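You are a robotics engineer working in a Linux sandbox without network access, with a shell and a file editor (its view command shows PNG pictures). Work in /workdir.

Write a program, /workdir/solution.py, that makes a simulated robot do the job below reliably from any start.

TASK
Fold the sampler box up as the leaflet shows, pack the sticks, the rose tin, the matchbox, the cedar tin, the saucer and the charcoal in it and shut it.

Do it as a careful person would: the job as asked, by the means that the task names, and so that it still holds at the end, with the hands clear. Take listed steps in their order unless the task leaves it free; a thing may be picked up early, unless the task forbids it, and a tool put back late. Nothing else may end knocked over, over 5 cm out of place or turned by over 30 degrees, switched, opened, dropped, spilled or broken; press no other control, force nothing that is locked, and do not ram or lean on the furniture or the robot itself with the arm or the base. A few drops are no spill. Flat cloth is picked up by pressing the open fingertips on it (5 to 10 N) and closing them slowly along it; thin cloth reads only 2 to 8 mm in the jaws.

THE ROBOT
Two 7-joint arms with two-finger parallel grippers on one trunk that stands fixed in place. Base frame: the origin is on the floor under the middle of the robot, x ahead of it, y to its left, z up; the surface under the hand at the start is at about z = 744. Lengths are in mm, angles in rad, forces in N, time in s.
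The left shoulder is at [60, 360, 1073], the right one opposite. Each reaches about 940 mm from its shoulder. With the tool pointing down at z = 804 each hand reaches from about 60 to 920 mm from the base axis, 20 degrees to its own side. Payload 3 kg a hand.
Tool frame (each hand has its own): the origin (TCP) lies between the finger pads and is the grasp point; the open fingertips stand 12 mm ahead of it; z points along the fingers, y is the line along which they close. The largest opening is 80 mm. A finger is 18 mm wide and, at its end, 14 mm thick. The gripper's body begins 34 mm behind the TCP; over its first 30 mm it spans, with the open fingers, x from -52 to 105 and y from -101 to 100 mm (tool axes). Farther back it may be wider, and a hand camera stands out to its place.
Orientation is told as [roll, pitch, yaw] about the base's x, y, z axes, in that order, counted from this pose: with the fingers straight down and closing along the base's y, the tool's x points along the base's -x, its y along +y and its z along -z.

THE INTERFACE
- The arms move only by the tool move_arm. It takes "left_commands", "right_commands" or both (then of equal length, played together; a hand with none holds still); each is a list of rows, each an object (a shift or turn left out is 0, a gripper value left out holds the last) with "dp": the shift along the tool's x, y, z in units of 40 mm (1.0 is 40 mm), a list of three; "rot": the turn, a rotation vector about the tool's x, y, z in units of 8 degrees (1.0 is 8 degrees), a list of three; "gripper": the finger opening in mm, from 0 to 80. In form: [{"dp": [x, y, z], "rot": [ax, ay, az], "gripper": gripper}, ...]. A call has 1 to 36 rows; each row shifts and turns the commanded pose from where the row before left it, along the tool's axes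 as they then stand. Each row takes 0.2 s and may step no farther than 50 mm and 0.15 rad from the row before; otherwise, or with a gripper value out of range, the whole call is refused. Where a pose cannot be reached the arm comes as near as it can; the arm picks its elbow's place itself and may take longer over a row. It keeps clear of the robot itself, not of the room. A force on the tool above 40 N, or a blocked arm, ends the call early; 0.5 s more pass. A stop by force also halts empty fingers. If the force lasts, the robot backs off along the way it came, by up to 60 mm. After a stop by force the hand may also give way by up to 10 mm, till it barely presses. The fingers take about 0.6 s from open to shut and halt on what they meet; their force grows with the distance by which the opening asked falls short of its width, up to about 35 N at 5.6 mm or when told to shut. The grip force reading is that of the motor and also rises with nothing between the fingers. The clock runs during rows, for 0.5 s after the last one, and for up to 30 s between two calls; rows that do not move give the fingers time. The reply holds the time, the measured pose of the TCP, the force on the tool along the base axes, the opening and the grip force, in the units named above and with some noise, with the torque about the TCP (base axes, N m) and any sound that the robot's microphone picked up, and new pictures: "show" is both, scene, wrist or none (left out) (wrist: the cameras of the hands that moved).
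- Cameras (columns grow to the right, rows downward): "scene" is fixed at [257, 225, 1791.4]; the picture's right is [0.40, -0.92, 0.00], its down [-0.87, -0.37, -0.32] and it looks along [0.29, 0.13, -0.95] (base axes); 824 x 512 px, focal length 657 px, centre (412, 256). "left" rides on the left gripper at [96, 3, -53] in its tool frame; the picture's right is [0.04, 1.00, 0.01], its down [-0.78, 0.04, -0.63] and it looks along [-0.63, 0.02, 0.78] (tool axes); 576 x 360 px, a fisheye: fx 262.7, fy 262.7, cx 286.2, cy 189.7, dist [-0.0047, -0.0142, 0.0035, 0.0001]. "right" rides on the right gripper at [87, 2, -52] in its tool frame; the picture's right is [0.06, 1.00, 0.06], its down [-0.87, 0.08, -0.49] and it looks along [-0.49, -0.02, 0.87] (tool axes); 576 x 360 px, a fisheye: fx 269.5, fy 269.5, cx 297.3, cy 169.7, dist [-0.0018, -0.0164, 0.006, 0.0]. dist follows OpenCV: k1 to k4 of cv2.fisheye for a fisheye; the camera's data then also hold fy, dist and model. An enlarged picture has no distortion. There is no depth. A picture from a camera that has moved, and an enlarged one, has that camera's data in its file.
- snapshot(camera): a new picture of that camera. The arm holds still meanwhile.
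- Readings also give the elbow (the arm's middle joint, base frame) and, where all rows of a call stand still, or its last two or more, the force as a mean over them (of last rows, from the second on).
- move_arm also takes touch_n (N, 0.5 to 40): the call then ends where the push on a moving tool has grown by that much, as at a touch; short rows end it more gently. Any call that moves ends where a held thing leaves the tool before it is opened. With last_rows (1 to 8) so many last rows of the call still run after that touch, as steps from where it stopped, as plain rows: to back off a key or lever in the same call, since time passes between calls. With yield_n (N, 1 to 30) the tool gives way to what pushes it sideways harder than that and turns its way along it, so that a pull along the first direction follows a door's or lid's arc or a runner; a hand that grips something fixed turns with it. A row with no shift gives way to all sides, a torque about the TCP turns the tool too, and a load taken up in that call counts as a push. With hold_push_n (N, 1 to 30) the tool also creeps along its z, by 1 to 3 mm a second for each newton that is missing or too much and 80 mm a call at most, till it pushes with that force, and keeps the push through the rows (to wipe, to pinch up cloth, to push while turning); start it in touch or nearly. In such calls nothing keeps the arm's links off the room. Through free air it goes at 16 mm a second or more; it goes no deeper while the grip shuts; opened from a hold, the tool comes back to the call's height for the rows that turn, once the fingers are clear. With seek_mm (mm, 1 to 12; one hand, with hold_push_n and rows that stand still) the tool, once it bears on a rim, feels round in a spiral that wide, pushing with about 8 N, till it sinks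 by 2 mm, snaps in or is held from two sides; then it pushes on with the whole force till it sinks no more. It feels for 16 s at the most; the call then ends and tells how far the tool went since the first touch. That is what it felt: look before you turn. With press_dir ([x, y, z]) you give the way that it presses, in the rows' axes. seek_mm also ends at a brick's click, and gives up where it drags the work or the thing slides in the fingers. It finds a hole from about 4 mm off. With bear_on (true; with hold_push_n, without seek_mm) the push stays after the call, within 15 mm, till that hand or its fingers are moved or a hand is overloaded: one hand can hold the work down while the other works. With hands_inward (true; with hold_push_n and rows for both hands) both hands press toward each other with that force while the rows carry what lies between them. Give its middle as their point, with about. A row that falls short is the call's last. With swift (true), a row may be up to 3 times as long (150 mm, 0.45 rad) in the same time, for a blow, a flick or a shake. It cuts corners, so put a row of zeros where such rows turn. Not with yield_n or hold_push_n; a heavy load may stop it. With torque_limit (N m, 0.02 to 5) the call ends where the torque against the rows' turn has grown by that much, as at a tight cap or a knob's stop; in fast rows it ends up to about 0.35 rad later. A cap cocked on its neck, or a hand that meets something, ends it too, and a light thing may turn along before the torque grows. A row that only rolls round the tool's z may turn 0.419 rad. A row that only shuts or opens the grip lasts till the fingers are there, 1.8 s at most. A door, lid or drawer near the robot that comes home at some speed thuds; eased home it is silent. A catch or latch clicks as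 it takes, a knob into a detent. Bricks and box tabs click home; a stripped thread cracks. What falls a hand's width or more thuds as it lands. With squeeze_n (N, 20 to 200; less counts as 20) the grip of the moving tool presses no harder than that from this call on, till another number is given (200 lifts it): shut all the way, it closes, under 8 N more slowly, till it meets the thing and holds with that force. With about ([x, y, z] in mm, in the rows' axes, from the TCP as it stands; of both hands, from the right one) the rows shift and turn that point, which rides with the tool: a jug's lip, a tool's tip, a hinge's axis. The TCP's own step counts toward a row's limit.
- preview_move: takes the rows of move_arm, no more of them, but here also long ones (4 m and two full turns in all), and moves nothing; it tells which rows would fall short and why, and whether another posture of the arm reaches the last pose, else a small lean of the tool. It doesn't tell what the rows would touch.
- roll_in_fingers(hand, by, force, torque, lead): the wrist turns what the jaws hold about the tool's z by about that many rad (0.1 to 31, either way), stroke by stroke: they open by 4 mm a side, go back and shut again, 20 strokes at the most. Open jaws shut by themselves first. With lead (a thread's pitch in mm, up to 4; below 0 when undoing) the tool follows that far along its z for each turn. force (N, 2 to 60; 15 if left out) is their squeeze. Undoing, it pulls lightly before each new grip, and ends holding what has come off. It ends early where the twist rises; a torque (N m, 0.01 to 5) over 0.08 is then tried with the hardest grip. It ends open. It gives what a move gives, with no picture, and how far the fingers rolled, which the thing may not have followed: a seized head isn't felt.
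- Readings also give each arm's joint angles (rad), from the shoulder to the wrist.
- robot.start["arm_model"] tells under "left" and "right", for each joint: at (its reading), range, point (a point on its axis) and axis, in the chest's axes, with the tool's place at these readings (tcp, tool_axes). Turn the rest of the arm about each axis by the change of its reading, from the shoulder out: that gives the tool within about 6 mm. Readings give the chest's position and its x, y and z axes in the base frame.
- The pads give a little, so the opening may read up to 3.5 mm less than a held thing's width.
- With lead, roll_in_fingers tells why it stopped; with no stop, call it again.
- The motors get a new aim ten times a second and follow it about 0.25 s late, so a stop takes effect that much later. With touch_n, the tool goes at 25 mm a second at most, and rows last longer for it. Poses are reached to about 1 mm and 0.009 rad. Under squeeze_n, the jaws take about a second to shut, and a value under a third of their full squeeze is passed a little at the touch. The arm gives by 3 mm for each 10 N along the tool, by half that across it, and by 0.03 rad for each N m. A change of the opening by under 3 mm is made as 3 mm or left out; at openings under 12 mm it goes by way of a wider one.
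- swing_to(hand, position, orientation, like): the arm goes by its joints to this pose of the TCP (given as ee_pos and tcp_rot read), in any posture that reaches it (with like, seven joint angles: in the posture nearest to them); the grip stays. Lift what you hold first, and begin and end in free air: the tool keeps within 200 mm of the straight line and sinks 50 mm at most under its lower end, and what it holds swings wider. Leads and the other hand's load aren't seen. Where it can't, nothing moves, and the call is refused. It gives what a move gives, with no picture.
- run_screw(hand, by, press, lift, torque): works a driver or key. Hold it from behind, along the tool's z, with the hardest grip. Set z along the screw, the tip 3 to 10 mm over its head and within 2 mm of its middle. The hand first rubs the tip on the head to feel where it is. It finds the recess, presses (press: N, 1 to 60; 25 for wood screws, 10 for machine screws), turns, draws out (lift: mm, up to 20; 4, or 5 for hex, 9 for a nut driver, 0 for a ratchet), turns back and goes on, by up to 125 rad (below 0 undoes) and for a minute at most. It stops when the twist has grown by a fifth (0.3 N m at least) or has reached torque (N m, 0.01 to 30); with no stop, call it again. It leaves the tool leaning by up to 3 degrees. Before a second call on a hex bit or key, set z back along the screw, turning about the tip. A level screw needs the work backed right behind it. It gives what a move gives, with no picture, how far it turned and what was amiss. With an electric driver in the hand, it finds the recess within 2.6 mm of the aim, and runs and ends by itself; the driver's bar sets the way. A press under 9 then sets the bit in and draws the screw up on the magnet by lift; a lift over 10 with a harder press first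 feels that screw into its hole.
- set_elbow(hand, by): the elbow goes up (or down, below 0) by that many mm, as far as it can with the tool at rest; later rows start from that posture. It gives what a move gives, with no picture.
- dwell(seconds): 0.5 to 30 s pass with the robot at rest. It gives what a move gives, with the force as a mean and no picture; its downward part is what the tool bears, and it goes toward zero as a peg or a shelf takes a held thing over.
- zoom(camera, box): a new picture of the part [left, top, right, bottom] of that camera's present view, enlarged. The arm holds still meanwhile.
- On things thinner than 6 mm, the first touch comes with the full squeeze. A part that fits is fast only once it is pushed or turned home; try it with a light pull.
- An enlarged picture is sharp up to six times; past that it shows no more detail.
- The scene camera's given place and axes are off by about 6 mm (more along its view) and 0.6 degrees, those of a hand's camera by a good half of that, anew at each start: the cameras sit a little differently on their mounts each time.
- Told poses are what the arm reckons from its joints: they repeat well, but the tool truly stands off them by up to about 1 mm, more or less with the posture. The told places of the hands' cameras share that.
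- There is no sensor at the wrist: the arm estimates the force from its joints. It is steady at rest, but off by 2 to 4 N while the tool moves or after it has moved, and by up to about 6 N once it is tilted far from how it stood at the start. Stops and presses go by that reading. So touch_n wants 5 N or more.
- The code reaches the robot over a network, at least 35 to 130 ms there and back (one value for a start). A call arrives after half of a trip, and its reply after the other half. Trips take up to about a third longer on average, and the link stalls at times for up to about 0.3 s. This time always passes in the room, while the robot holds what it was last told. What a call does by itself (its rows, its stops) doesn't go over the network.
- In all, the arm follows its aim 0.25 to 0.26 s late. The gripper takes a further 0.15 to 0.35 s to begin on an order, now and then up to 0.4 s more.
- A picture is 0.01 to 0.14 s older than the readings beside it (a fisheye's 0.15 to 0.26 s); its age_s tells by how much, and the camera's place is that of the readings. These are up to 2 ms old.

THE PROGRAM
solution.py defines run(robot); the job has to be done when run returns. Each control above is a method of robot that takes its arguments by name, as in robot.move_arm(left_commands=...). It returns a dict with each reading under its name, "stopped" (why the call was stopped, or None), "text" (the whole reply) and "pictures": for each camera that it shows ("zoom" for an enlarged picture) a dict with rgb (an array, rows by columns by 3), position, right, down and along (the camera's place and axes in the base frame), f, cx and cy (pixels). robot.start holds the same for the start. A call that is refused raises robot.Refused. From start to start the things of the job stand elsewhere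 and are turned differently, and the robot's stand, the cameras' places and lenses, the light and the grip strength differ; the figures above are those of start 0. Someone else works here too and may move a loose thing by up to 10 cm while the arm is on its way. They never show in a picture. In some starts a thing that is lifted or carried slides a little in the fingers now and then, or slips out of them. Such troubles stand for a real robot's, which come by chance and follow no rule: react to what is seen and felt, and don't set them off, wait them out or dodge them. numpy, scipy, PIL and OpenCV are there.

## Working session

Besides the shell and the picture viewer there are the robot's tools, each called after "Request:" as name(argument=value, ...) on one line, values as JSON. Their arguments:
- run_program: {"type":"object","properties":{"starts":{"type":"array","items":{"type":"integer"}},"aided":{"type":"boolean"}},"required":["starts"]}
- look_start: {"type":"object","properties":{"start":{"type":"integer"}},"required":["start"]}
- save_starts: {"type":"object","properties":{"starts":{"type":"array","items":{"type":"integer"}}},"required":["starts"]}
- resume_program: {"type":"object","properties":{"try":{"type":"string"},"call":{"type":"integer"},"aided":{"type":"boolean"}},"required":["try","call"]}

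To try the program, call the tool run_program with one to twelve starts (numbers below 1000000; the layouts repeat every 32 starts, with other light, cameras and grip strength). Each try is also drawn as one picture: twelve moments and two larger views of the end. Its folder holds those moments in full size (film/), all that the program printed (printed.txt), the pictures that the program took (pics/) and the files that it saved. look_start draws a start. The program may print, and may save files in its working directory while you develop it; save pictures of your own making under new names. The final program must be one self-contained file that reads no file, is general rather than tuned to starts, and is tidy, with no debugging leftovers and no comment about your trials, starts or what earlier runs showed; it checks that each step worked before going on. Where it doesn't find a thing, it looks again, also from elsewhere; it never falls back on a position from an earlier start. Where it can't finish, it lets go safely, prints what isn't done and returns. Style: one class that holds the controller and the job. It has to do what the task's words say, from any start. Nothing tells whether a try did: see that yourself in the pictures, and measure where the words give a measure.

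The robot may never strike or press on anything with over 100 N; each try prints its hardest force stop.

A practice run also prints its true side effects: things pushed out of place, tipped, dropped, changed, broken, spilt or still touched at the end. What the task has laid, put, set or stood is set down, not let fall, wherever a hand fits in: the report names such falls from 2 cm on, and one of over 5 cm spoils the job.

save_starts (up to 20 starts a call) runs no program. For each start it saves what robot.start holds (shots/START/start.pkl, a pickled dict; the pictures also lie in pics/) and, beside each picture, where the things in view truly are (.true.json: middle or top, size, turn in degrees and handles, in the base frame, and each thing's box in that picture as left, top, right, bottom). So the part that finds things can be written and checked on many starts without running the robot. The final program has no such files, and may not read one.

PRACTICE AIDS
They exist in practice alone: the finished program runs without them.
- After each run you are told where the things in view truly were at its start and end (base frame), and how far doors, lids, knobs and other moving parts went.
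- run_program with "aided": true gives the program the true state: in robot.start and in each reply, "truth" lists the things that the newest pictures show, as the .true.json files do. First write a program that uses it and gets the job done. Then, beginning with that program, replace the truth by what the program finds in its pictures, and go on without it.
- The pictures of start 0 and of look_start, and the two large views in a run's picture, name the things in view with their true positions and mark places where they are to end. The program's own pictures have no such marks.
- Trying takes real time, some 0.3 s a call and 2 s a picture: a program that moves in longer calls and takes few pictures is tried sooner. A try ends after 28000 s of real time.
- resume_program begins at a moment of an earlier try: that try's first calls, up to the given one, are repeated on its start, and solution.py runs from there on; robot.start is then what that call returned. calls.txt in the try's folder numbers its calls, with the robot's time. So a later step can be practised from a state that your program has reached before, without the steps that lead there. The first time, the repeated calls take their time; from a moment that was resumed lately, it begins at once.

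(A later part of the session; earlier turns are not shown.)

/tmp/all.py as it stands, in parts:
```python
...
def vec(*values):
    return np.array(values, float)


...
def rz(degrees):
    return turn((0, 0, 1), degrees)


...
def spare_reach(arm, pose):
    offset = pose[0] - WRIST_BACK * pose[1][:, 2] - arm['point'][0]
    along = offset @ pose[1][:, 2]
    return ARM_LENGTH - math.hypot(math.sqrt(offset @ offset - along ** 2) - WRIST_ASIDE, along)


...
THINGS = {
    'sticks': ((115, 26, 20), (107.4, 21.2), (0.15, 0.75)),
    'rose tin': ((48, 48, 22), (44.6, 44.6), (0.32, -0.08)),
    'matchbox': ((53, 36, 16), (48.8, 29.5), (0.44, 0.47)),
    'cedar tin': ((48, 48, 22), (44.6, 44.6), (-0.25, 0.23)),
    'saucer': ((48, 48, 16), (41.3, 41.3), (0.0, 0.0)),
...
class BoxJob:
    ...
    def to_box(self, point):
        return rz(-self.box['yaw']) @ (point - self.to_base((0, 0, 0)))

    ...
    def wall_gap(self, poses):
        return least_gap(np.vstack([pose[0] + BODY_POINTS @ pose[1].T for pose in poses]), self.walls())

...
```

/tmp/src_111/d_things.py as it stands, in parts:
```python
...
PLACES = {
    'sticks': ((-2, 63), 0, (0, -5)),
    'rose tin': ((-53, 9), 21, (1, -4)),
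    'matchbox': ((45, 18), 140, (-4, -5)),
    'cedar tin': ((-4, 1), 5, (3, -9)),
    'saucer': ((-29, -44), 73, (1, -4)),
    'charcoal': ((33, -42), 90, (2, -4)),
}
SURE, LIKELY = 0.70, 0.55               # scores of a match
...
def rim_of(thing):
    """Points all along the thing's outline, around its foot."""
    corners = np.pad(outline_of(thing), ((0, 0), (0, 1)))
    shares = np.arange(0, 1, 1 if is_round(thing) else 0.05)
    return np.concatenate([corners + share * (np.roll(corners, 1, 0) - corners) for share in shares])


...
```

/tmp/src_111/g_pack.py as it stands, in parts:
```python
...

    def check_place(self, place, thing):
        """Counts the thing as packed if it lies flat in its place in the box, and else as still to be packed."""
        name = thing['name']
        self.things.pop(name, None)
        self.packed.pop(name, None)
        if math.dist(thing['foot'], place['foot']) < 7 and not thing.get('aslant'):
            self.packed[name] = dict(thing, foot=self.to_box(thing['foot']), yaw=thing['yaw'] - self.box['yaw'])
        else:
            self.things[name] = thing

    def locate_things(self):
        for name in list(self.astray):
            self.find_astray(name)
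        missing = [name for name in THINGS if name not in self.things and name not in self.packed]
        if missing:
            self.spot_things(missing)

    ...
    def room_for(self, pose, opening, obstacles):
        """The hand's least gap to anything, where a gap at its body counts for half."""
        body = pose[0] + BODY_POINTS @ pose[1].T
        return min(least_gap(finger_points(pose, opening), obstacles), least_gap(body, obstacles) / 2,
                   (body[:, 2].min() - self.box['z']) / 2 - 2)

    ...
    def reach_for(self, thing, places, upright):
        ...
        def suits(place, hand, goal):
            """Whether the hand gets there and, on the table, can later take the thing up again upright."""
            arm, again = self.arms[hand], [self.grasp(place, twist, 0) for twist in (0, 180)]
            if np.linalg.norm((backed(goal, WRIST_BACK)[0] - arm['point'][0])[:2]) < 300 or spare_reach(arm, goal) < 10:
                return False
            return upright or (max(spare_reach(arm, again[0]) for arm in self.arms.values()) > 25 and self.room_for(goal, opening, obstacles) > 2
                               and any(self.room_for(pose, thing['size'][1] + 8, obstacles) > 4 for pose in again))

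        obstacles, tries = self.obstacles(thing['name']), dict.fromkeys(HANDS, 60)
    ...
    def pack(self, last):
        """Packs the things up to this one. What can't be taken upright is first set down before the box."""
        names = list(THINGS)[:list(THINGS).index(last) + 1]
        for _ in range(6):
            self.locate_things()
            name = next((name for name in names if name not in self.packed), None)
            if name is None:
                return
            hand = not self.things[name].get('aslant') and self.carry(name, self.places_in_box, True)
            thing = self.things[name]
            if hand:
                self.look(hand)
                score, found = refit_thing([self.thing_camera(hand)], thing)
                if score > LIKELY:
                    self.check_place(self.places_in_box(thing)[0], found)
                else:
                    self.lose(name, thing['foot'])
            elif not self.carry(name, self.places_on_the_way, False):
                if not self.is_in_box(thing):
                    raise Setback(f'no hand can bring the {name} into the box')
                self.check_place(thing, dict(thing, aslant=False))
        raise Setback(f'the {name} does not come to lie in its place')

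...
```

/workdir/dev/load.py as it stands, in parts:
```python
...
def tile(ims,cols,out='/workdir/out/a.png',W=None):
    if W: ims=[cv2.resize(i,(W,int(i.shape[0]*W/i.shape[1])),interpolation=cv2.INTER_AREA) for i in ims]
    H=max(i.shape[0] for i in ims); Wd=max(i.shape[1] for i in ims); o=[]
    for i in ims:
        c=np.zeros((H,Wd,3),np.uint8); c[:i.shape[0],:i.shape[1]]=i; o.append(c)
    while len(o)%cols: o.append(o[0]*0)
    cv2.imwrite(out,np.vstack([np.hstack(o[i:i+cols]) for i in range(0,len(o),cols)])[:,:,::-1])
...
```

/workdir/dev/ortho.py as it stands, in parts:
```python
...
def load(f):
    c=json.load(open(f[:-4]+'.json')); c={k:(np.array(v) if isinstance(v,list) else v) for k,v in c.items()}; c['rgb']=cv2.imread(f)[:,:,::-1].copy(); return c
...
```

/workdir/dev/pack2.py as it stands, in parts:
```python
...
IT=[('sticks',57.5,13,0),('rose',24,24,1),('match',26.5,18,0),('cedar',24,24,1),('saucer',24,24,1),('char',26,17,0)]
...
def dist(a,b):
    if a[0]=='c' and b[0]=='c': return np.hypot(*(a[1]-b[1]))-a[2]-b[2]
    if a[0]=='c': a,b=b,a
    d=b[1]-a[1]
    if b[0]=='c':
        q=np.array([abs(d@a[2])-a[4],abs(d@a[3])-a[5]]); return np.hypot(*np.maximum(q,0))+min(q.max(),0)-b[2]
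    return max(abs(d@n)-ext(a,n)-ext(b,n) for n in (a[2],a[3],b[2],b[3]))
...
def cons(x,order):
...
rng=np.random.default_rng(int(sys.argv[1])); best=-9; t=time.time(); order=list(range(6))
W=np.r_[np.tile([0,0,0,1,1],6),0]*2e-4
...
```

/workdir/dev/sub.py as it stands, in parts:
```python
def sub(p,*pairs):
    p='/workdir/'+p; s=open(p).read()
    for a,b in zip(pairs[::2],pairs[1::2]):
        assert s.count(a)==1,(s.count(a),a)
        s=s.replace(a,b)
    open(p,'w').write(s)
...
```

View /workdir/out/a.png

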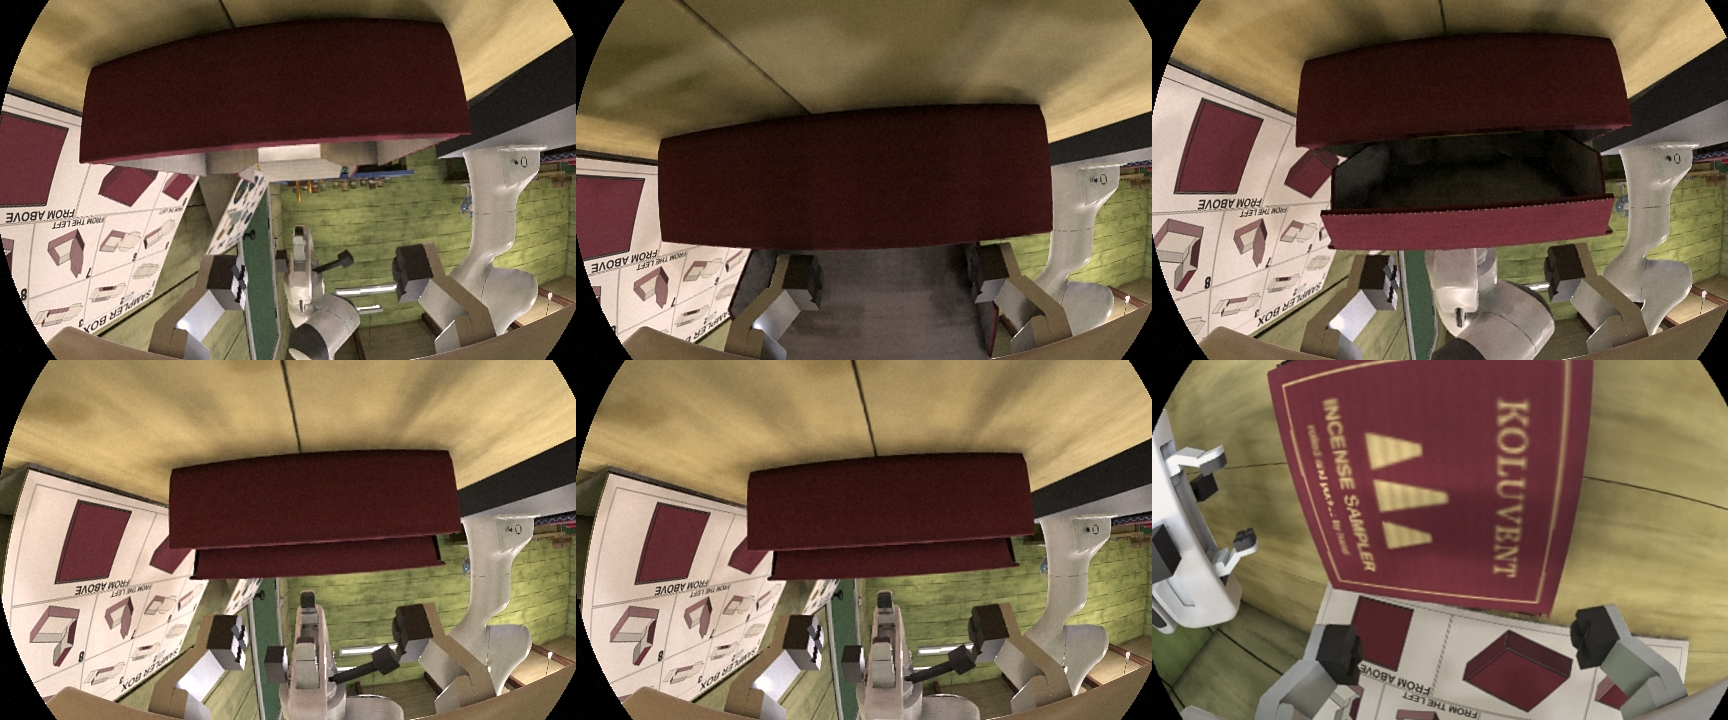

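```bash
cd /workdir; sed -n '/^CARD/,/^def panel_frames/p' src/a_model.py | head -70; sed -n '/^def panel_frames/,/^def /p' src/a_model.py; ls dev
```

```text
CARD = 3.0                              # thickness of the card
TABLE_DEPTH = 520.0                     # from the table's edge to the wall behind it
TABLE_END = 410.0                       # from the leaflet's right end to the wall on the right
LEAFLET_FOOT = 316.0                    # from the table's edge to the leaflet, which leans back
LEAFLET_SLOPE = 0.65


# ---------------------------------------------------------------------------------------------
# Geometry
# ---------------------------------------------------------------------------------------------

def vec(*values):
    return np.array(values, float)


def cos(degrees):
    return math.cos(math.radians(degrees))


def sin(degrees):
    return math.sin(math.radians(degrees))


def turn(axis, degrees):
    """Rotation matrix about a unit axis."""
    x, y, z = axis
    c, s = cos(degrees), sin(degrees)
    k = 1 - c
    return np.array([[c + x * x * k, x * y * k - z * s, x * z * k + y * s],
                     [y * x * k + z * s, c + y * y * k, y * z * k - x * s],
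                     [z * x * k - y * s, z * y * k + x * s, c + z * z * k]])


def rx(degrees):
    return turn((1, 0, 0), degrees)


def ry(degrees):
    return turn((0, 1, 0), degrees)


def rz(degrees):
    return turn((0, 0, 1), degrees)


def rotvec(matrix):
    return Rotation.from_matrix(matrix).as_rotvec()


def rotation(vector):
    return Rotation.from_rotvec(vector).as_matrix()


def bearing(way):
    return math.degrees(math.atan2(way[1], way[0]))


def wrap(degrees, period=360):
    return (degrees + period / 2) % period - period / 2


def best_of(*entries):
    return max(entries, key=lambda entry: entry[0])


def prism(outline, bottom, top):
    """Half spaces (normal, offset) of a convex prism; the first is its top."""
    points = np.array(outline, float)
    planes = [(0, 0, 1, top), (0, 0, -1, -bottom)]
    for a, b in zip(points, np.roll(points, -1, 0)):
def panel_frames(box):
    """Where each panel is in the base frame, for a box state as flat_box gives it."""
    frames = {'floor': (vec(box['x'], box['y'], box['z'] + box['lift']), rz(box['yaw']) @ rx(box['pitch']) @ ry(box['roll']))}
    for name in HINGES:
        parent, hinge, outward, _ = PANELS[name]
        position, axes = frames[parent]
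        pivot = vec(*hinge, CARD / 2)
        fold = turn((outward[1], -outward[0], 0), box[name])
        frames[name] = position + axes @ (pivot - fold @ pivot), axes @ fold
    return frames


def edge_samples(spacing=5.0):
build
e1.py
e10.py
e11.py
e12.py
e2.py
e3.py
e4.py
e5.py
e6.py
e7.py
e8.py
e9.py
edges.pkl
f.py
fits
hook.py
j1.py
j2.py
j3.py
kin.py
lg
lib.py
lid1.py
lid2.py
lid3.py
load.py
m.py
mk
mont.py
ortho.py
pack.py
pack2.py
py
s
show
sm
spy378.py
sub.py
t_col.py
t_dry.py
t_edge.py
t_far.py
t_find.py
t_fit.py
t_fits.py
t_leaf.py
t_left.py
t_look.py
t_map.py
t_o.py
t_place.py
t_pure.py
t_q6.py
t_q7.py
t_sel.py
t_shut.py
t_th2.py
t_th3.py
t_things.py
t_tmp.py
th.py
tile.py
x.py
x_self.py
```

```bash
cd /workdir; dev/py <<'E'
from load import *
for f in (556,578,594):
    d=pickle.load(open('/workdir/runs/112_start387/look%d.pkl'%f,'rb')); T=d['truth']; b=T['sampler box']
    print(f,b)
    for k,t in T.items():
        if 'wing' in k or 'flap' in k or k in THINGS or k.endswith(('lid','back wall')): print('  ',k,(rz(-b['yaw'])@(vec(*t['centre'])-b['centre'])+(0,0,1.5)).round(1),t.get('now'),t.get('size'))
E
```

```text
556 {'name': 'sampler box', 'centre': [434.0, -67.0, 733.0], 'size': [173.0, 173.0, 3.0], 'yaw': -8.0, 'tilt': 0, 'foot_top_z': [731.0, 734.0]}
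   sticks [-0.7 62.5 12.5] None [115.0, 26.0, 20.0]
   cedar tin [-2.3  1.7 13.5] None [48.0, 48.0, 22.0]
   saucer [-29.2 -43.5  11.5] None [48.0, 48.0, 16.0]
   charcoal [ 33.3 -42.8  12.5] None [52.0, 34.0, 20.0]
   matchbox [47.3 15.7 10.5] None [53.0, 36.0, 16.0]
   rose tin [-52.9   9.7  13.5] None [48.0, 48.0, 22.0]
578 {'name': 'sampler box', 'centre': [435.0, -67.0, 733.0], 'size': [173.0, 173.0, 3.0], 'yaw': -8.0, 'tilt': 0, 'foot_top_z': [731.0, 734.0]}
   sampler box lid [-0.4 10.  79.5] 68.7 None
   sticks [-1.7 62.4 12.5] None [115.0, 26.0, 20.0]
   sampler box right lid wing [79.9 -0.9 62.5] 94.3 None
   sampler box left lid wing [-80.9   0.7  62.5] 94.1 None
   sampler box back wall [ 0.1 85.8 26.5] 90.5 None
   sampler box lid flap [ -0.5 -82.9  97.5] 55.1 None
594 {'name': 'sampler box', 'centre': [434.0, -70.0, 733.0], 'size': [173.0, 173.0, 3.0], 'yaw': -9.0, 'tilt': 0, 'foot_top_z': [731.0, 734.0]}
   sampler box lid [ 0.7  8.2 60.5] 86.1 None
   sampler box right lid wing [80.6  2.6 42.5] 94.5 None
   sampler box left lid wing [-80.4   2.5  42.5] 94.0 None
   sampler box back wall [ 0.2 88.1 26.5] 86.9 None
   sampler box lid flap [  0.7 -74.8  50.5] 91.0 None
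```

```bash
cd /workdir; wc dev/pack.py dev/pack2.py dev/t_place.py; cat dev/pack2.py | head -50; sed -n '/^PANELS/,/^}/p' src/a_model.py; sed -n '/^def on_lid/,/^def /p' src/a_model.py;  sed -n '/^def box_solids/,/^def /p' src/a_model.py; grep -h "  P #" runs/111_*/log.txt | awk '{print $5,$3,$4}' | sort | awk '{a[$1]=a[$1]" "$2" "$3} END{for(k in a) print k,a[k]}'
```

```text
  35  126 2052 dev/pack.py
  42  146 2536 dev/pack2.py
  19   55  782 dev/t_place.py
  96  327 5370 total
import numpy as np, sys, time
from scipy.optimize import minimize
# name, half length (across the jaws' x), half width (closing), round
IT=[('sticks',57.5,13,0),('rose',24,24,1),('match',26.5,18,0),('cedar',24,24,1),('saucer',24,24,1),('char',26,17,0)]
def rect(c,a,hl,hw):
    u=np.array([np.cos(a),np.sin(a)]); v=np.array([-u[1],u[0]]); return ('r',c,u,v,hl,hw)
def ext(s,d): return s[4]*abs(s[2]@d)+s[5]*abs(s[3]@d) if s[0]=='r' else s[2]
def dist(a,b):
    if a[0]=='c' and b[0]=='c': return np.hypot(*(a[1]-b[1]))-a[2]-b[2]
    if a[0]=='c': a,b=b,a
    d=b[1]-a[1]
    if b[0]=='c':
        q=np.array([abs(d@a[2])-a[4],abs(d@a[3])-a[5]]); return np.hypot(*np.maximum(q,0))+min(q.max(),0)-b[2]
    return max(abs(d@n)-ext(a,n)-ext(b,n) for n in (a[2],a[3],b[2],b[3]))
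EX,EY=np.eye(2)

def cons(x,order):
    g=[];S=[];m=x[-1]
    for i in order:
        n,hl,hw,r=IT[i]; a=x[5*i+2]/30; v=np.array([-np.sin(a),np.cos(a)])
        for share,need in ((1,m),(.5,1),(0,1.5)):
            c=x[5*i:5*i+2]+share*x[5*i+3:5*i+5]
            s=('c',c,hl) if r else rect(c,a,hl,hw); h=[]
            if share==0: g+=[76.5-c[0]-ext(s,EX),76.5+c[0]-ext(s,EX),76-c[1]-ext(s,EY),c[1]+68-ext(s,EY)]
            if share==1: h+=[85-c[0]-ext(s,EX),85+c[0]-ext(s,EX),77-c[1]-ext(s,EY),c[1]+78-ext(s,EY)]
            F=[rect(c+k*v*(hw+7+(share==0)),a,9,7) for k in (-1,1)]
            if share!=.5:
                for k in (-1,1):
                    f=rect(c+k*v*(hw+13+(share==0)),a,10,13); h+=[85-f[1][0]-ext(f,EX),85+f[1][0]-ext(f,EX),f[1][1]+78-ext(f,EY)]
                    h+=[dist(f,rect(np.array([q*60,90.]),0,34,13)) for q in (-1,1)]
            for o in S: h+=[dist(s,o)]+[dist(f,o) for f in F]
            g+=[k-need for k in h]
        S.append(s)
    return np.array(g)
rng=np.random.default_rng(int(sys.argv[1])); best=-9; t=time.time(); order=list(range(6))
W=np.r_[np.tile([0,0,0,1,1],6),0]*2e-4
while time.time()-t<1500:
    x=np.r_[np.c_[rng.uniform(-50,50,(6,2)),rng.uniform(0,94,6),np.zeros((6,2))].ravel(),-5]
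    x[:3]=[(0,55,0),(10,55,0),(-10,55,0),(0,-40,0),(45,0,47)][rng.integers(5)]
    r=minimize(lambda x:-x[-1]+W@x**2,x,jac=lambda x:-np.eye(31)[-1]+2*W*x,constraints=dict(type='ineq',fun=cons,args=(order,)),method='SLSQP',options=dict(maxiter=50))
    m=r.x[-1]
    if cons(r.x,order).min()>-.3 and m>best-0.5: best=max(best,m); print('%.1f'%m,[(IT[i][0],*np.round(r.x[5*i:5*i+2]).astype(int).tolist(),round(np.degrees(r.x[5*i+2]/30)%180),*np.round(r.x[5*i+3:5*i+5]).astype(int).tolist()) for i in order],flush=True)
PANELS = cut_pattern()
HINGES = list(PANELS)[1:]
STOPS = {'front wall': 98, 'back wall': 98}
LOCKED = ['front wall', 'wall top', 'inner wall', 'near side', 'far side', 'near front ear', 'far front ear']
SLOTS = [[(sign * 29.5, -82.4), (sign * 66, -82.4), (sign * 66, -77.9), (sign * 29.5, -77.9)] for sign in (-1, 1)]
TABS = [[(sign * 30, -190), (sign * 65.3, -190), (sign * 63.5, -193), (sign * 32, -193)] for sign in (-1, 1)]
# Pieces as a camera sees them: (panel, outline, bottom, top, whether the top face is white).
PIECES = ([(name, panel[3], 0, CARD, True) for name, panel in PANELS.items()]
          + [('inner wall', tab, 0, CARD, True) for tab in TABS]
          + [('floor', slot, CARD, CARD + 0.05, False) for slot in SLOTS])
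PIECE_SOLIDS = [prism(*piece[1:4]) for piece in PIECES]


def panel_frames(box):
    """Where each panel is in the base frame, for a box state as flat_box gives it."""
    frames = {'floor': (vec(box['x'], box['y'], box['z'] + box['lift']), rz(box['yaw']) @ rx(box['pitch']) @ ry(box['roll']))}
    for name in HINGES:
        parent, hinge, outward, _ = PANELS[name]
        position, axes = frames[parent]
        pivot = vec(*hinge, CARD / 2)
        fold = turn((outward[1], -outward[0], 0), box[name])
        frames[name] = position + axes @ (pivot - fold @ pivot), axes @ fold
    return frames


def edge_samples(spacing=5.0):
    """Points along all cut edges of the flat blank, with their directions and their pieces."""
    points, directions, pieces = [], [], []
    for index, (_, outline, bottom, top, white) in enumerate(PIECES):
        for z in (top, bottom) if white else (top,):
            corners = np.array([(x, y, z) for x, y in outline])
            for a, b in zip(corners, np.roll(corners, -1, 0)):
                count = int(np.linalg.norm(b - a) / spacing)
                points += [a + (b - a) * (k + 0.5) / count for k in range(count)]
                directions += [(b - a) / np.linalg.norm(b - a)] * count
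                pieces += [index] * count
    return np.array(points), np.array(directions), np.array(pieces)


EDGE_POINTS, EDGE_DIRECTIONS, EDGE_PIECES = edge_samples()


def edges_at(box, chosen=slice(None)):
    """The chosen edge samples and their directions in the base frame."""
    frames = panel_frames(box)
    position = np.array([frames[piece[0]][0] for piece in PIECES])[EDGE_PIECES[chosen]]
    axes = np.array([frames[piece[0]][1] for piece in PIECES])[EDGE_PIECES[chosen]]
    return (position + np.einsum('nij,nj->ni', axes, EDGE_POINTS[chosen]),
            np.einsum('nij,nj->ni', axes, EDGE_DIRECTIONS[chosen]))


def on_lid(wall, lid, along, out):
    """A point near the lid's middle line, in the box frame, where back wall and lid have these slopes."""
    return (15, 86.5 + 49 * cos(wall) + along * cos(lid) + out * sin(lid),
            1.5 + 49 * sin(wall) + along * sin(lid) - out * cos(lid))


def flat_box(x, y, z, yaw):
    return dict(x=x, y=y, z=z, yaw=yaw, **dict.fromkeys(['lift', 'pitch', 'roll', *HINGES], 0.0))


def on_lid(wall, lid, along, out):
    """A point near the lid's middle line, in the box frame, where back wall and lid have these slopes."""
    return (15, 86.5 + 49 * cos(wall) + along * cos(lid) + out * sin(lid),
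            1.5 + 49 * sin(wall) + along * sin(lid) - out * cos(lid))


def flat_box(x, y, z, yaw):
ros?  [-0.3 -1.3] [-0.4 -1.4] [-0.6 -1.9] [-0.6 0.2] [-0.6 0.3] [-1.5 -0.1] [0.0 -2.2] [0.1 0.7] [0.2 0.9] [0.3 0.1] [0.6 0.5] [1.1 0.4]
ced?  [-0.3 1.0] [-0.4 0.3] [-0.5 0.2] [-0.8 -0.1] [-1.1 0.6] [-1.3 0.5] [-1.5 1.0] [0.1 1.8] [0.2 0.4] [0.4 0.2] [1.2 0.3] [2.0 0.2]
sau?  [-0.0 2.0] [-0.2 1.1] [-0.2 1.4] [0.0 -0.5] [0.2 1.6] [0.3 0.9] [0.3 1.1] [0.5 0.6] [0.6 0.8] [0.7 2.7] [1.7 0.7] [1.9 -0.2]
sti?  [-0.0 -0.6] [-0.1 0.4] [-0.2 -1.9] [-0.4 -1.4] [-0.5 -0.6] [-0.5 1.1] [-0.8 -0.7] [-0.9 0.2] [-1.1 -1.9] [-1.2 -2.2] [-1.6 -1.1] [-2.3 -0.7] [-2.8 1.5] [-3.2 -0.5] [0.0 -1.3] [0.1 0.2] [0.2 0.3] [0.3 -1.0] [0.6 -0.7] [0.8 -0.4] [0.8 -1.4] [1.0 -1.6] [1.2 -0.6] [2.3 -1.5]
mat?  [-0.0 0.9] [-0.2 -1.6] [-0.2 0.0] [-1.4 0.4] [-2.1 -2.9] [0.4 0.2] [0.4 0.5] [0.5 1.1] [0.9 -2.8] [1.6 0.4] [1.6 0.6] [1.6 1.2]
```

```bash
cd /workdir/dev; sed -n '/^def cut_pattern/,/^PANELS/p' ../src/a_model.py | grep -i "wing\|flap"; sed -e '/^rng=/,$d' -e 's/76\.5/XL/g' -e 's/c\[1\]+68/c[1]+YL/' pack2.py > pack3.py; cat >> pack3.py <<'E'
order=list(range(6)); W=np.r_[np.tile([0,0,0,1,1],6),0]*2e-4
def opt(x,n=80):
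    r=minimize(lambda x:-x[-1]+W@x**2,x,jac=lambda x:-np.eye(31)[-1]+2*W*x,constraints=dict(type='ineq',fun=cons,args=(order,)),method='SLSQP',options=dict(maxiter=n)); return r.x
def show(x): print(XL,YL,'%.1f'%x[-1],'%.1f'%cons(x,order).min(),[(IT[i][0],*np.round(x[5*i:5*i+2]).astype(int).tolist(),round(np.degrees(x[5*i+2]/30)%180),*np.round(x[5*i+3:5*i+5]).astype(int).tolist()) for i in order],flush=True)
P=[(-2,63,0,0,-5),(-53,9,21,1,-4),(45,18,140,-4,-5),(-4,1,5,3,-9),(-29,-44,73,1,-4),(33,-42,90,2,-4)]
x0=np.r_[np.array([(a,b,np.radians(c)*30,d,e) for a,b,c,d,e in P]).ravel(),3]
if len(sys.argv)<2:
    for XL,YL in ((76.5,68),(74,70),(73,70),(72,70),(71,70)): show(opt(x0))
else:
    XL,YL=72,69; rng=np.random.default_rng(int(sys.argv[1])); best=-9; t=time.time()
    while time.time()-t<480:
        x=np.r_[np.c_[rng.uniform(-50,50,(6,2)),rng.uniform(0,94,6),np.zeros((6,2))].ravel(),-5]
        x[:3]=[(0,58,0),(10,58,0),(-10,58,0)][rng.integers(3)]
        if rng.random()<.3: x=x0+rng.normal(0,8,31)
        x=opt(x,50)
        if cons(x,order).min()>-.3 and x[-1]>best-.3: best=max(best,x[-1]); show(x)
E
export OMP_NUM_THREADS=1; time python3 pack3.py; python3 pack3.py 1 > /tmp/p1.txt & python3 pack3.py 2 > /tmp/p2.txt; wait; cat /tmp/p1.txt /tmp/p2.txt | sort -k3 -n -r | uniq | head -10
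```

```text
        'flap': ('lid', (0, 299), (0, 1), both_sides([(77.5, 299), (65.7, 339.5)])),
                ('wing', 'lid', (82.2, 0), (1, 0),
76.5 68 7.4 -0.0 [('sticks', 5, 63, 180, 0, -6), ('rose', -53, 25, 24, 4, -20), ('match', 45, 18, 139, -3, -6), ('cedar', -7, 5, 5, 2, -10), ('saucer', -32, -44, 73, 5, -3), ('char', 31, -42, 90, -1, -3)]
74 70 6.3 -0.0 [('sticks', 15, 63, 0, -5, -5), ('rose', -50, 25, 27, 3, -5), ('match', 42, 18, 139, -1, -5), ('cedar', -6, 2, 6, 1, -7), ('saucer', -29, -46, 73, 1, -2), ('char', 34, -44, 90, 0, -2)]
73 70 6.1 -0.0 [('sticks', 10, 63, 0, 0, -8), ('rose', -49, 25, 22, -2, -7), ('match', 41, 17, 137, -2, -7), ('cedar', -5, 1, 8, 2, -8), ('saucer', -29, -45, 73, 1, -3), ('char', 33, -44, 90, 0, -2)]
72 70 5.9 -0.0 [('sticks', 10, 63, 180, 0, -5), ('rose', -48, 25, 23, -2, -7), ('match', 40, 17, 136, -2, -4), ('cedar', -5, 0, 7, 1, -7), ('saucer', -29, -45, 73, 1, -3), ('char', 30, -44, 90, 4, -3)]
71 70 5.7 -0.0 [('sticks', 6, 63, 0, 0, -5), ('rose', -47, 24, 34, 5, -16), ('match', 40, 17, 134, -2, -4), ('cedar', -4, 0, 7, 1, -7), ('saucer', -29, -45, 73, 1, -3), ('char', 34, -44, 90, 1, -2)]
72 69 8.1 -0.0 [('sticks', -14, 63, 0, 7, -9), ('rose', -24, -45, 70, 0, 2), ('match', -4, 19, 93, -3, -4), ('cedar', 48, 25, 155, -1, -8), ('saucer', -47, 3, 163, -6, 0), ('char', 34, -38, 132, 3, 4)]
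72 69 7.6 -0.0 [('sticks', -13, 63, 180, 5, -10), ('rose', -48, 7, 25, 1, -4), ('match', -18, -42, 90, 9, -1), ('cedar', -2, 24, 66, 18, -6), ('saucer', 48, 24, 164, 5, -6), ('char', 39, -36, 128, -2, 1)]
72 69 6.8 -0.0 [('sticks', 10, 63, 0, -7, -15), ('rose', -48, 24, 30, 4, -12), ('match', 37, 18, 106, -9, -5), ('cedar', -3, 3, 7, 0, -19), ('saucer', -28, -44, 83, 0, -3), ('char', 39, -42, 90, -4, -3)]
72 69 6.0 -0.0 [('sticks', 14, 63, 180, -6, -10), ('rose', -48, 25, 24, -1, -5), ('match', 40, 17, 137, -8, -13), ('cedar', -5, 0, 12, 4, -10), ('saucer', -31, -44, 90, 2, -4), ('char', 39, -43, 90, -4, -3)]
72 69 5.9 -0.0 [('sticks', 7, 63, 180, -7, -5), ('rose', -48, 25, 32, 7, -17), ('match', 40, 17, 136, -3, -14), ('cedar', -5, 0, 14, 4, -13), ('saucer', -29, -44, 73, 1, -4), ('char', 36, -43, 90, -1, -3)]
72 69 5.9 -0.0 [('sticks', 7, 63, 0, 2, -11), ('rose', -48, 24, 32, 7, -17), ('match', 40, 17, 136, -2, -6), ('cedar', -5, 0, 10, 2, -8), ('saucer', -28, -44, 73, 0, -4), ('char', 36, -42, 90, -2, -4)]
72 69 5.9 -0.0 [('sticks', 6, 63, 0, 1, -6), ('rose', -48, 24, 32, 7, -18), ('match', 40, 17, 136, -5, -5), ('cedar', -5, 0, 10, 2, -8), ('saucer', -25, -45, 73, -3, -3), ('char', 39, -43, 90, -3, -3)]
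72 69 4.7 -0.0 [('sticks', -4, 63, 0, 0, -4), ('rose', -48, 11, 32, 3, -2), ('match', 42, 17, 127, -4, -13), ('cedar', 0, -1, 8, 1, -7), ('saucer', -31, -41, 76, 3, -4), ('char', 38, -43, 90, -1, -4)]
72 69 4.7 -0.0 [('sticks', -12, 63, 180, 0, -5), ('rose', -48, 11, 32, 3, -5), ('match', 42, 17, 127, -4, -3), ('cedar', 0, -1, 7, 1, -7), ('saucer', -31, -45, 68, 1, 0), ('char', 38, -43, 90, -1, -4)]
72 69 4.7 -0.0 [('sticks', -10, 63, 180, 5, -17), ('rose', -48, 11, 32, 3, -2), ('match', 42, 17, 127, -5, -4), ('cedar', 0, -1, 13, 1, -7), ('saucer', -28, -43, 72, 0, -2), ('char', 39, -43, 90, -1, -4)]
real	0m46.608s
user	0m45.915s
sys	0m0.139s
```

```bash
cd /workdir/dev; grep -A1 "'wing', 'lid'" ../src/a_model.py; sed -i 's/g+=\[XL-c\[0\]-ext(s,EX),XL+c\[0\]-ext(s,EX)/g+=[XL-3*(i==0)-c[0]-ext(s,EX),XL-3*(i==0)+c[0]-ext(s,EX)/' pack3.py; sed -e '/^if len(sys.argv)/,$d' pack3.py > pack4.py; cat >> pack4.py <<'E'
W*=5
for P in ([(10,63,0,0,-5),(-48,25,23,-2,-7),(40,17,136,-2,-4),(-5,0,7,1,-7),(-29,-45,73,1,-3),(34,-44,90,1,-3)],
          [(-14,63,0,0,-7),(-24,-45,70,0,2),(-4,19,93,-3,-4),(48,25,155,-1,-8),(-47,3,163,-6,0),(34,-38,132,3,4)],
          [(-13,63,0,0,-7),(-48,7,25,1,-4),(-18,-42,90,3,-1),(-2,24,66,8,-6),(48,24,164,5,-6),(39,-36,128,-2,1)]):
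    x0=np.r_[np.array([(a,b,np.radians(c)*30,d,e) for a,b,c,d,e in P]).ravel(),3]
    XL,YL=71.5,69; show(opt(x0,200))
E
OMP_NUM_THREADS=1 python3 pack4.py
```

```text
                ('wing', 'lid', (82.2, 0), (1, 0),
                 [(82.2, 142), (90.3, 143.5), (98.4, 149), (106.8, 158.5), (115, 171), (123, 186.5),
71.5 69 5.8 -0.0 [('sticks', 11, 63, 180, -1, -5), ('rose', -47, 25, 25, -1, -4), ('match', 40, 17, 135, 0, -4), ('cedar', -5, 0, 7, 1, -7), ('saucer', -29, -45, 73, 0, -3), ('char', 34, -43, 90, 0, -3)]
71.5 69 7.9 -0.0 [('sticks', -11, 63, 180, 3, -7), ('rose', -25, -45, 72, 0, 0), ('match', -3, 19, 90, 0, -3), ('cedar', 48, 25, 158, 1, -13), ('saucer', -48, 3, 163, -6, 0), ('char', 36, -34, 132, 0, 0)]
71.5 69 6.9 -0.0 [('sticks', -11, 63, 180, 2, -6), ('rose', -48, 5, 25, 0, 0), ('match', -15, -42, 90, 6, -2), ('cedar', -2, 24, 66, 15, -5), ('saucer', 48, 24, 159, 3, -14), ('char', 40, -35, 134, 0, 0)]
```

```bash
cd /workdir; dev/py <<'E'
from sub import *
sub('src/d_things.py','''    'sticks': ((-2, 63), 0, (0, -5)),
    'rose tin': ((-53, 9), 21, (1, -4)),
    'matchbox': ((45, 18), 140, (-4, -5)),
    'cedar tin': ((-4, 1), 5, (3, -9)),
    'saucer': ((-29, -44), 73, (1, -4)),
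    'charcoal': ((33, -42), 90, (2, -4)),
''','''    'sticks': ((-10, 63), 0, (2, -7)),
    'rose tin': ((-25, -45), 72, (0, 0)),
    'matchbox': ((-3, 19), 90, (0, -3)),
    'cedar tin': ((47.5, 25), 158, (1, -13)),
    'saucer': ((-47.5, 3), 163, (-6, 0)),
    'charcoal': ((36, -34), 132, (0, 0)),
''')
sub('src/g_pack.py','''        """Counts the thing as packed if it lies flat in its place in the box, and else as still to be packed."""
        name = thing['name']
''','''        """Counts the thing as packed if it lies flat in its place, clear of where the wings and the flap come down."""
        name = thing['name']
        x, y, _ = np.transpose([self.to_box(point) for point in thing['foot'] + rim_of(thing)])
''','''        if math.dist(thing['foot'], place['foot']) < 7 and not thing.get('aslant'):
''','''        if thing is place or math.dist(thing['foot'], place['foot']) < 7 and max(*abs(x), *(3 - y)) < 76 and not thing.get('aslant'):
''','''                self.check_place(thing, dict(thing, aslant=False))
''','''                self.check_place(thing, thing)
''')
E
grep -n "aslant" src/*.py | cut -c1-160; cd dev; (OMP_NUM_THREADS=1 timeout 570 python3 t_dry.py $(seq 0 31)) | cut -c1-190
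```

```text
src/d_things.py:185:        thing.update(size=tuple(np.ptp(rim @ tilt.T, axis=0)), tilt=tilt, aslant=abs(axes[2]).max() < cos(12))
src/g_pack.py:40:        """Looks from three sides at where a thing left the hand; it may lie in the box, on others or aslant."""
src/g_pack.py:66:        if thing is place or math.dist(thing['foot'], place['foot']) < 7 and max(*abs(x), *(3 - y)) < 76 and not thing.get('aslant'):
src/g_pack.py:230:        if not place.get('aslant'):
src/g_pack.py:287:            hand = not self.things[name].get('aslant') and self.carry(name, self.places_in_box, True)
0 632s ro,sa,95.,55.,145,95,145,120,95/-24,120.,Lst,Lst,ro,Lma,Lma,Lce,sa,Lch near wing:SINKl-2  the flap:jumpl-7  the flap:SINKl-57
1 564s ch,95..........,st,ro,ma,ce,ce,sa,ch cedar tin:limr-4
2 570s ce,95...,120,95..,200..,st,ro,ma,ce,sa,ch,ch  far side:elbow-1 cedar tin:leafr-2
3 598s 95,95/-8,95,145.,95..,200..,st,ro,ma,ce,ce,sa,sa,ch,ch near side:platr-6 ront ears:limr-1 ront wall:SINKr-3 cedar tin:leafr-2
4 610s sa,ch,95..........,st,ro,ro,ma,ce,ce,sa,ch
5 590s ce,95..........,st,ro,ro,ma,ma,ce,sa,ch  rose tin:limr-7
6 526s 95,145,95........,st,ro,ma,ce,sa,ch
7 613s st,sa,ch,95.......,120..,st,ro,ma,ma,ce,sa,ch  far side:elbow-1
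8 568s ro,ce,95...,75......,st,ro,ma,ce,sa,ch
9 547s ma,95,145,95.....,145..,st,ro,ma,ce,sa,ch
10 557s 95,145,95.....,145..,st,ro,ma,ma,ce,sa,sa,ch ront ears:limr-4 ront wall:SINKr-16
11 618s st,ce,95..........,st,ro,ro,ma,ce,sa,sa,ch  rose tin:limr-1
12 565s ro,95..........,st,ro,ma,ce,sa,ch,ch near side:clear-2
13 525s 95...,120,95..,200..,st,ro,ma,ce,sa,ch cedar tin:leafr-2
14 567s ch,95..........,st,ro,ma,ce,ce,sa,ch  far side:elbow-1
15 566s sa,ch,95.......,145..,st,ro,ma,ce,sa,ch
16 570s ch,75.......,120..,st,ro,ma,ma,ce,sa,ch back ears:liml-6
17 546s st,95.......,170..,st,ro,ma,ce,sa,ch  far side:elbow-1
18 548s ma,95...,170,95,170,120,200..,st,ro,ma,ce,sa,ch near wing:SINKl-8
19 550s ma,95,145,95........,st,ro,ma,ce,sa,ch
20 566s ma,ce,95.......,120..,st,ro,ma,ce,sa,ch ear space:elbow-1 near wing:selfl-2
21 546s 95..........,st,ro,ma,ce,sa,ch,ch  far side:elbow-1
22 627s Lch,95...,145,95,145,120,170..,Lst,Lro,ro,Lma,Lma,Lce,Lsa,Lch,Lch :wall-10 ear space:SINKl-19 near side:SINKl-16 near wing:clear-8 near wing:SINKl-210  the flap:liml-10
23 572s ma,95.......,200..,st,ro,ma,ce,ce,sa,ch  far side:elbow-2 cedar tin:leafr-2
24 587s ma,sa,95.......,120..,st,ro,ma,ce,sa,ch,ch ear space:elbow-1 near side:leafr-5
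25 527s 95,120,95.,170,95,145,120,200..,st,ro,ma,ce,sa,ch ront ears:elbow-1 cedar tin:leafr-2
26 589s ce,ch,95,145,95,120,170,95,145,120,200..,st,st,ro,ma,ce,sa,ch he sticks:limr-0 cedar tin:leafr-2
27 544s ro,95..........,st,ro,ma,ce,sa,ch  far side:elbow-1
28 546s sa,95.......,170..,st,ro,ma,ce,sa,ch back ears:jumpl-17 back ears:SINKl-10
29 565s ma,95..........,st,ro,ma,ma,ce,sa,ch ront ears:elbow-1
30 549s 95,75..,95...,145..,st,ro,ma,ma,ce,sa,ch  far side:elbow-1 ront ears:elbow-1 near wing:selfl-3
31 545s 95.......,120..,st,ro,ma,ce,ce,sa,ch
```

```bash
cd /workdir; dev/py <<'E'
from sub import *
s=open('/workdir/src/g_pack.py').read()
a=s.index('    def check_place'); b=s.index('    def locate_things')
sub('src/g_pack.py',s[a:b],'''    def check_place(self, place, thing):
        """Counts the thing as packed if it lies flat in its place, clear of where the wings and the flap come down."""
        x, y, _ = np.transpose([self.to_box(point) for point in thing['foot'] + rim_of(thing)])
        self.packed.pop(thing['name'], None)
        self.things[thing['name']] = thing
        if math.dist(thing['foot'], place['foot']) < 7 and abs(x).max() < 76 and y.min() > -73 and not thing.get('aslant'):
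            self.count_as_packed(thing['name'])

    def count_as_packed(self, name):
        thing = self.things.pop(name)
        self.packed[name] = dict(thing, foot=self.to_box(thing['foot']), yaw=thing['yaw'] - self.box['yaw'])

''','''                self.check_place(thing, thing)
''','''                self.count_as_packed(name)
''','''            return upright or (max(spare_reach(arm, again[0]) for arm in self.arms.values()) > 25 and self.room_for(goal, opening, obstacles) > 2
                               and any(self.room_for(pose, thing['size'][1] + 8, obstacles) > 4 for pose in again))
''','''            if upright:
                return self.wall_gap([goal]) > 3
            return (max(spare_reach(arm, again[0]) for arm in self.arms.values()) > 25 and self.room_for(goal, opening, obstacles) > 2
                    and any(self.room_for(pose, thing['size'][1] + 8, obstacles) > 4 for pose in again))
''')
E
cd dev; (FROM='pack the sticks' OMP_NUM_THREADS=1 timeout 570 python3 t_dry.py 2 3 13 18 23 25 26 17 28 22 0) | cut -c1-190
```

```text
2 571s st,ro,ma,ce,sa,ch,ch
3 600s st,ro,ma,ce,ce,sa,sa,ch,ch
13 525s st,ro,ma,ce,sa,ch
18 548s st,ro,ma,ce,sa,ch
23 573s st,ro,ma,ce,ce,sa,ch
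25 527s st,ro,ma,ce,sa,ch
26 590s st,st,ro,ma,ce,sa,ch he sticks:limr-0
17 546s st,ro,ma,ce,sa,ch
28 546s st,ro,ma,ce,sa,ch
22 627s Lst,Lro,ro,Lma,Lma,Lce,Lsa,Lch,Lch
0 632s Lst,Lst,ro,Lma,Lma,Lce,sa,Lch
```

```bash
cd /workdir; grep -n -B14 -A12 "SETBACK stopped" runs/111_start410/log.txt | cut -c1-200; grep -n -B8 -A3 "SETBACK the right elbow" runs/111_start410/log.txt runs/111_start387/log.txt -h | cut -c1-200
```

```text
222-    m #266 raise_back_wal:17 l[0 76 232] F[1 1 0] w0.0 c174
223-    m #267 raise_back_wal:18 l[-0 96 51] F[0 3 -1] w0.0 c232
224-  L #269 raise_back_wal:19 0.95 mv[-0 -1 0] BW=85? lid=15?
225-    m #270 raise_back_wal:21 l[-0 301 251] F[0 -0 -1] w0.0 c345
226-    m #271 raise_back_wal:22 l[-30 200 270] F[0 1 0] w79.9 c210
227-  L #273 raise_back_wal:23 0.93 mv[-0 1 -0] BW=33? lid=10?
228-== lay_lid_flat MARK 274 576s
229-    m #275 travel l[0 241 238] F[0 -0 0] w79.9 [1.5 -0.8 -1.1 2.6 -0.8 1.1 -0.6] [117 577 1310]
230-    m #276 lay_lid_flat:13 l[-0 322 10] F[0 -0 -1] w60.1 c325
231-    m #277 lay_lid_flat:14 l[0 323 3] F[2 1 0] w59.8 c326
232-    m #278 lay_lid_flat:15 l[-1 284 133] F[0 1 -0] w60.1 c312
233-  L #280 lay_lid_flat:16 1.00 mv[0 -0 0] BW=2? lid=3?
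234-    m #281 lay_lid_flat:17 l[-0 145 24] F[0 0 1] w60.1 c217
235-    m #282 lay_lid_flat:18 l[-0 147 5] F[0 2 0] w60.1 c213
236:!! SETBACK stopped in row 9 (left hand): the force on the tool passed its limit at 40 N (the readings are from after the stop); the commanded pose is now the mea [('lay_lid_flat', 1666), ('go', 10
237-  L #285 setback 
238-    m #287 withdraw:3 l[-1 155 48] F[0 0 1] w60.1 c235
239-    m #288 let_go:8 r[1 -83 25] F[2 2 -2] w49.7 c234
240-    m #289 withdraw:3 r[1 -84 70] F[1 1 -1] w49.7 c217
241-    m #290 withdraw:3 l[-1 155 257] F[1 -0 0] w60.1 c218
242-    m #291 travel l[-20 230 270] F[2 0 -1] w60.1 [1.5 -0.9 -1.0 2.6 -0.8 1.2 -0.5] [107 585 1305]
243-    m #292 withdraw:3 r[1 -84 258] F[0 3 -2] w49.7 c255
244-    m #293 travel r[-20 -110 270] F[1 3 -1] w49.7 [-1.7 0.4 2.3 2.5 -0.4 1.0 -0.7] [110 -452 1383]
245-    m #294 review:6 l[-20 230 270] F[1 -0 -1] w79.9 r[-20 -110 270] F[1 3 -1] w79.6 c273
246-  L #296 review:7 0.87 mv[-0 0 0]
247-    m #297 travel r[-0 -83 148] F[1 3 -1] w79.6 [-0.3 0.0 0.9 2.5 -0.1 0.6 -2.5] [142 -318 1386]
248-    m #298 pinch:5 r[-0 -83 61] F[1 1 -2] w32.4 c255
46-    m #61 take:7 r[-74 -247 5] F[1 2 -0] w0.0 c556
47-    m #62 take:7 r[-74 -247 5] F[1 2 -0] w58.0 c556
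48-!! SETBACK the charcoal is not between the fingers [('clear_space', 1990), ('carry', 1936), ('take', 1957), ('close_on', 1057)]
49-  L #65 setback 
50-    m #67 withdraw:3 r[-75 -247 49] F[-1 1 -2] w58.0 c565
51-    m #68 withdraw:3 l[-22 510 258] F[1 0 -1] w0.0 c568
52-    m #69 travel l[-10 227 270] F[-0 1 -1] w0.0 [1.3 -0.9 -1.0 2.6 -0.8 1.3 -0.6] [76 599 1295]
53-    m #73 withdraw:3 r[-75 -248 49] F[-0 1 -1] w58.0 c362
54:!! SETBACK the right elbow would meet the wall [('review', 1221), ('travel', 1083), ('withdraw', 1037), ('go', 1032)]
55-  L #76 setback 
56-    m #78 withdraw:3 r[-74 -248 94] F[-0 4 -2] w58.0 c366
57-    m #79 travel l[-10 227 270] F[-0 0 -2] w0.0 [1.3 -0.9 -1.0 2.6 -0.8 1.3 -0.6] [76 599 1295]
--
443-    m #499 carry:21 r[-12 -200 39] F[-1 -1 1] w33.0 c584
444-!! SETBACK something slipped out of the fingers [('pack', 2011), ('carry', 1942), ('go', 1032), ('move', 1002)]
445-  L #502 setback 
446-    m #504 let_go:8 r[-12 -201 39] F[-1 -1 1] w6.0 c584
447-    m #505 withdraw:3 r[-13 -200 84] F[1 -0 -1] w6.0 c594
448-    m #506 withdraw:3 l[-121 608 258] F[-0 -1 -1] w80.1 c598
449-    m #507 travel l[-20 229 270] F[-1 0 1] w80.1 [1.8 -0.8 -1.2 2.5 -0.8 1.2 -0.6] [176 545 1316]
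450-    m #511 withdraw:3 r[-12 -200 84] F[0 1 -0] w6.0 c303
451:!! SETBACK the right elbow would meet the wall [('review', 1221), ('travel', 1083), ('withdraw', 1037), ('go', 1032)]
452-  L #514 setback 
453-    m #516 withdraw:3 r[-13 -201 128] F[-0 1 -0] w6.0 c308
454-    m #517 travel l[-20 230 270] F[-1 0 2] w80.1 [1.8 -0.8 -1.2 2.5 -0.8 1.2 -0.6] [175 545 1316]
```

```bash
cd /workdir; grep -h "m #.*lay_lid_flat:18" runs/111_*/log.txt runs/097_*/log.txt | awk '{printf "%s%s%s%s %s %s | ", $4,$5,$6,$7,$8,$9}'; echo; for d in runs/111_*; do grep -h "m #.*raise_near_sid:2[014] " $d/log.txt | head -3 | awk '{printf "%s %s %s | ", $7,$8,$9}'; echo; done;  grep -h "m #.*lay_lid_flat:18" runs/111_start410/log.txt; grep -n "^ *28[0-3]\b" runs/111_start410/calls.txt | cut -c1-300
```

```text
l[-01474]F[-2 1 14] | l[-01464]F[-1 1 12] | l[01464]F[-0 -0 9] | l[01464]F[-1 1 8] | l[-01464]F[-2 1 12] | l[-11474]F[0 1 12] | l[01464]F[-1 1 8] | l[-01474]F[-1 1 13] | l[-01464]F[-3 2 10] | l[01464]F[-1 2 11] | l[01464]F[2 2 14] | l[-01475]F[0 2 0] | l[-01464]F[-3 2 14] | 
F[-2 4 26] | F[4 4 26] | F[4 2 25] | 
F[-5 5 18] | F[6 2 16] | F[7 0 16] | 
F[-3 3 26] | F[3 1 24] | F[-2 0 -1] | 
F[-5 3 23] | F[4 1 20] | F[4 -1 20] | 
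F[-3 3 22] | F[4 1 21] | F[5 -2 21] | 
F[-5 4 21] | F[2 1 20] | F[2 -1 19] | 
F[-3 6 19] | F[4 4 17] | F[4 2 17] | 
F[-0 6 28] | F[2 5 29] | F[3 3 28] | 
F[-5 5 20] | F[4 2 18] | F[4 -1 18] | 
F[1 4 30] | F[3 3 30] | F[2 3 31] | 
F[-3 4 27] | F[1 3 26] | F[1 2 25] | 
F[-2 4 26] | F[3 4 25] | F[3 2 24] | 
    m #282 lay_lid_flat:18 l[-0 147 5] F[0 2 0] w60.1 c213
    m #313 lay_lid_flat:18 l[-0 146 4] F[-3 2 14] w60.1 r[-0 -83 26] F[-2 3 10] w9.7 c210
280:280 433.1 s snapshot
281:281 436.0 s move_arm
282:282 438.4 s move_arm
283:283 438.4 s snapshot
```

```bash
cd /workdir; dev/py <<'E'
from load import *
ims=[]
for f in ('111_start410/look285','111_start387/look066'):
    ims+=[v['rgb'] for v in pickle.load(open('/workdir/runs/%s.pkl'%f,'rb'))['views']]
tile(ims,3,W=576)
E
```

```text
(no output)
```

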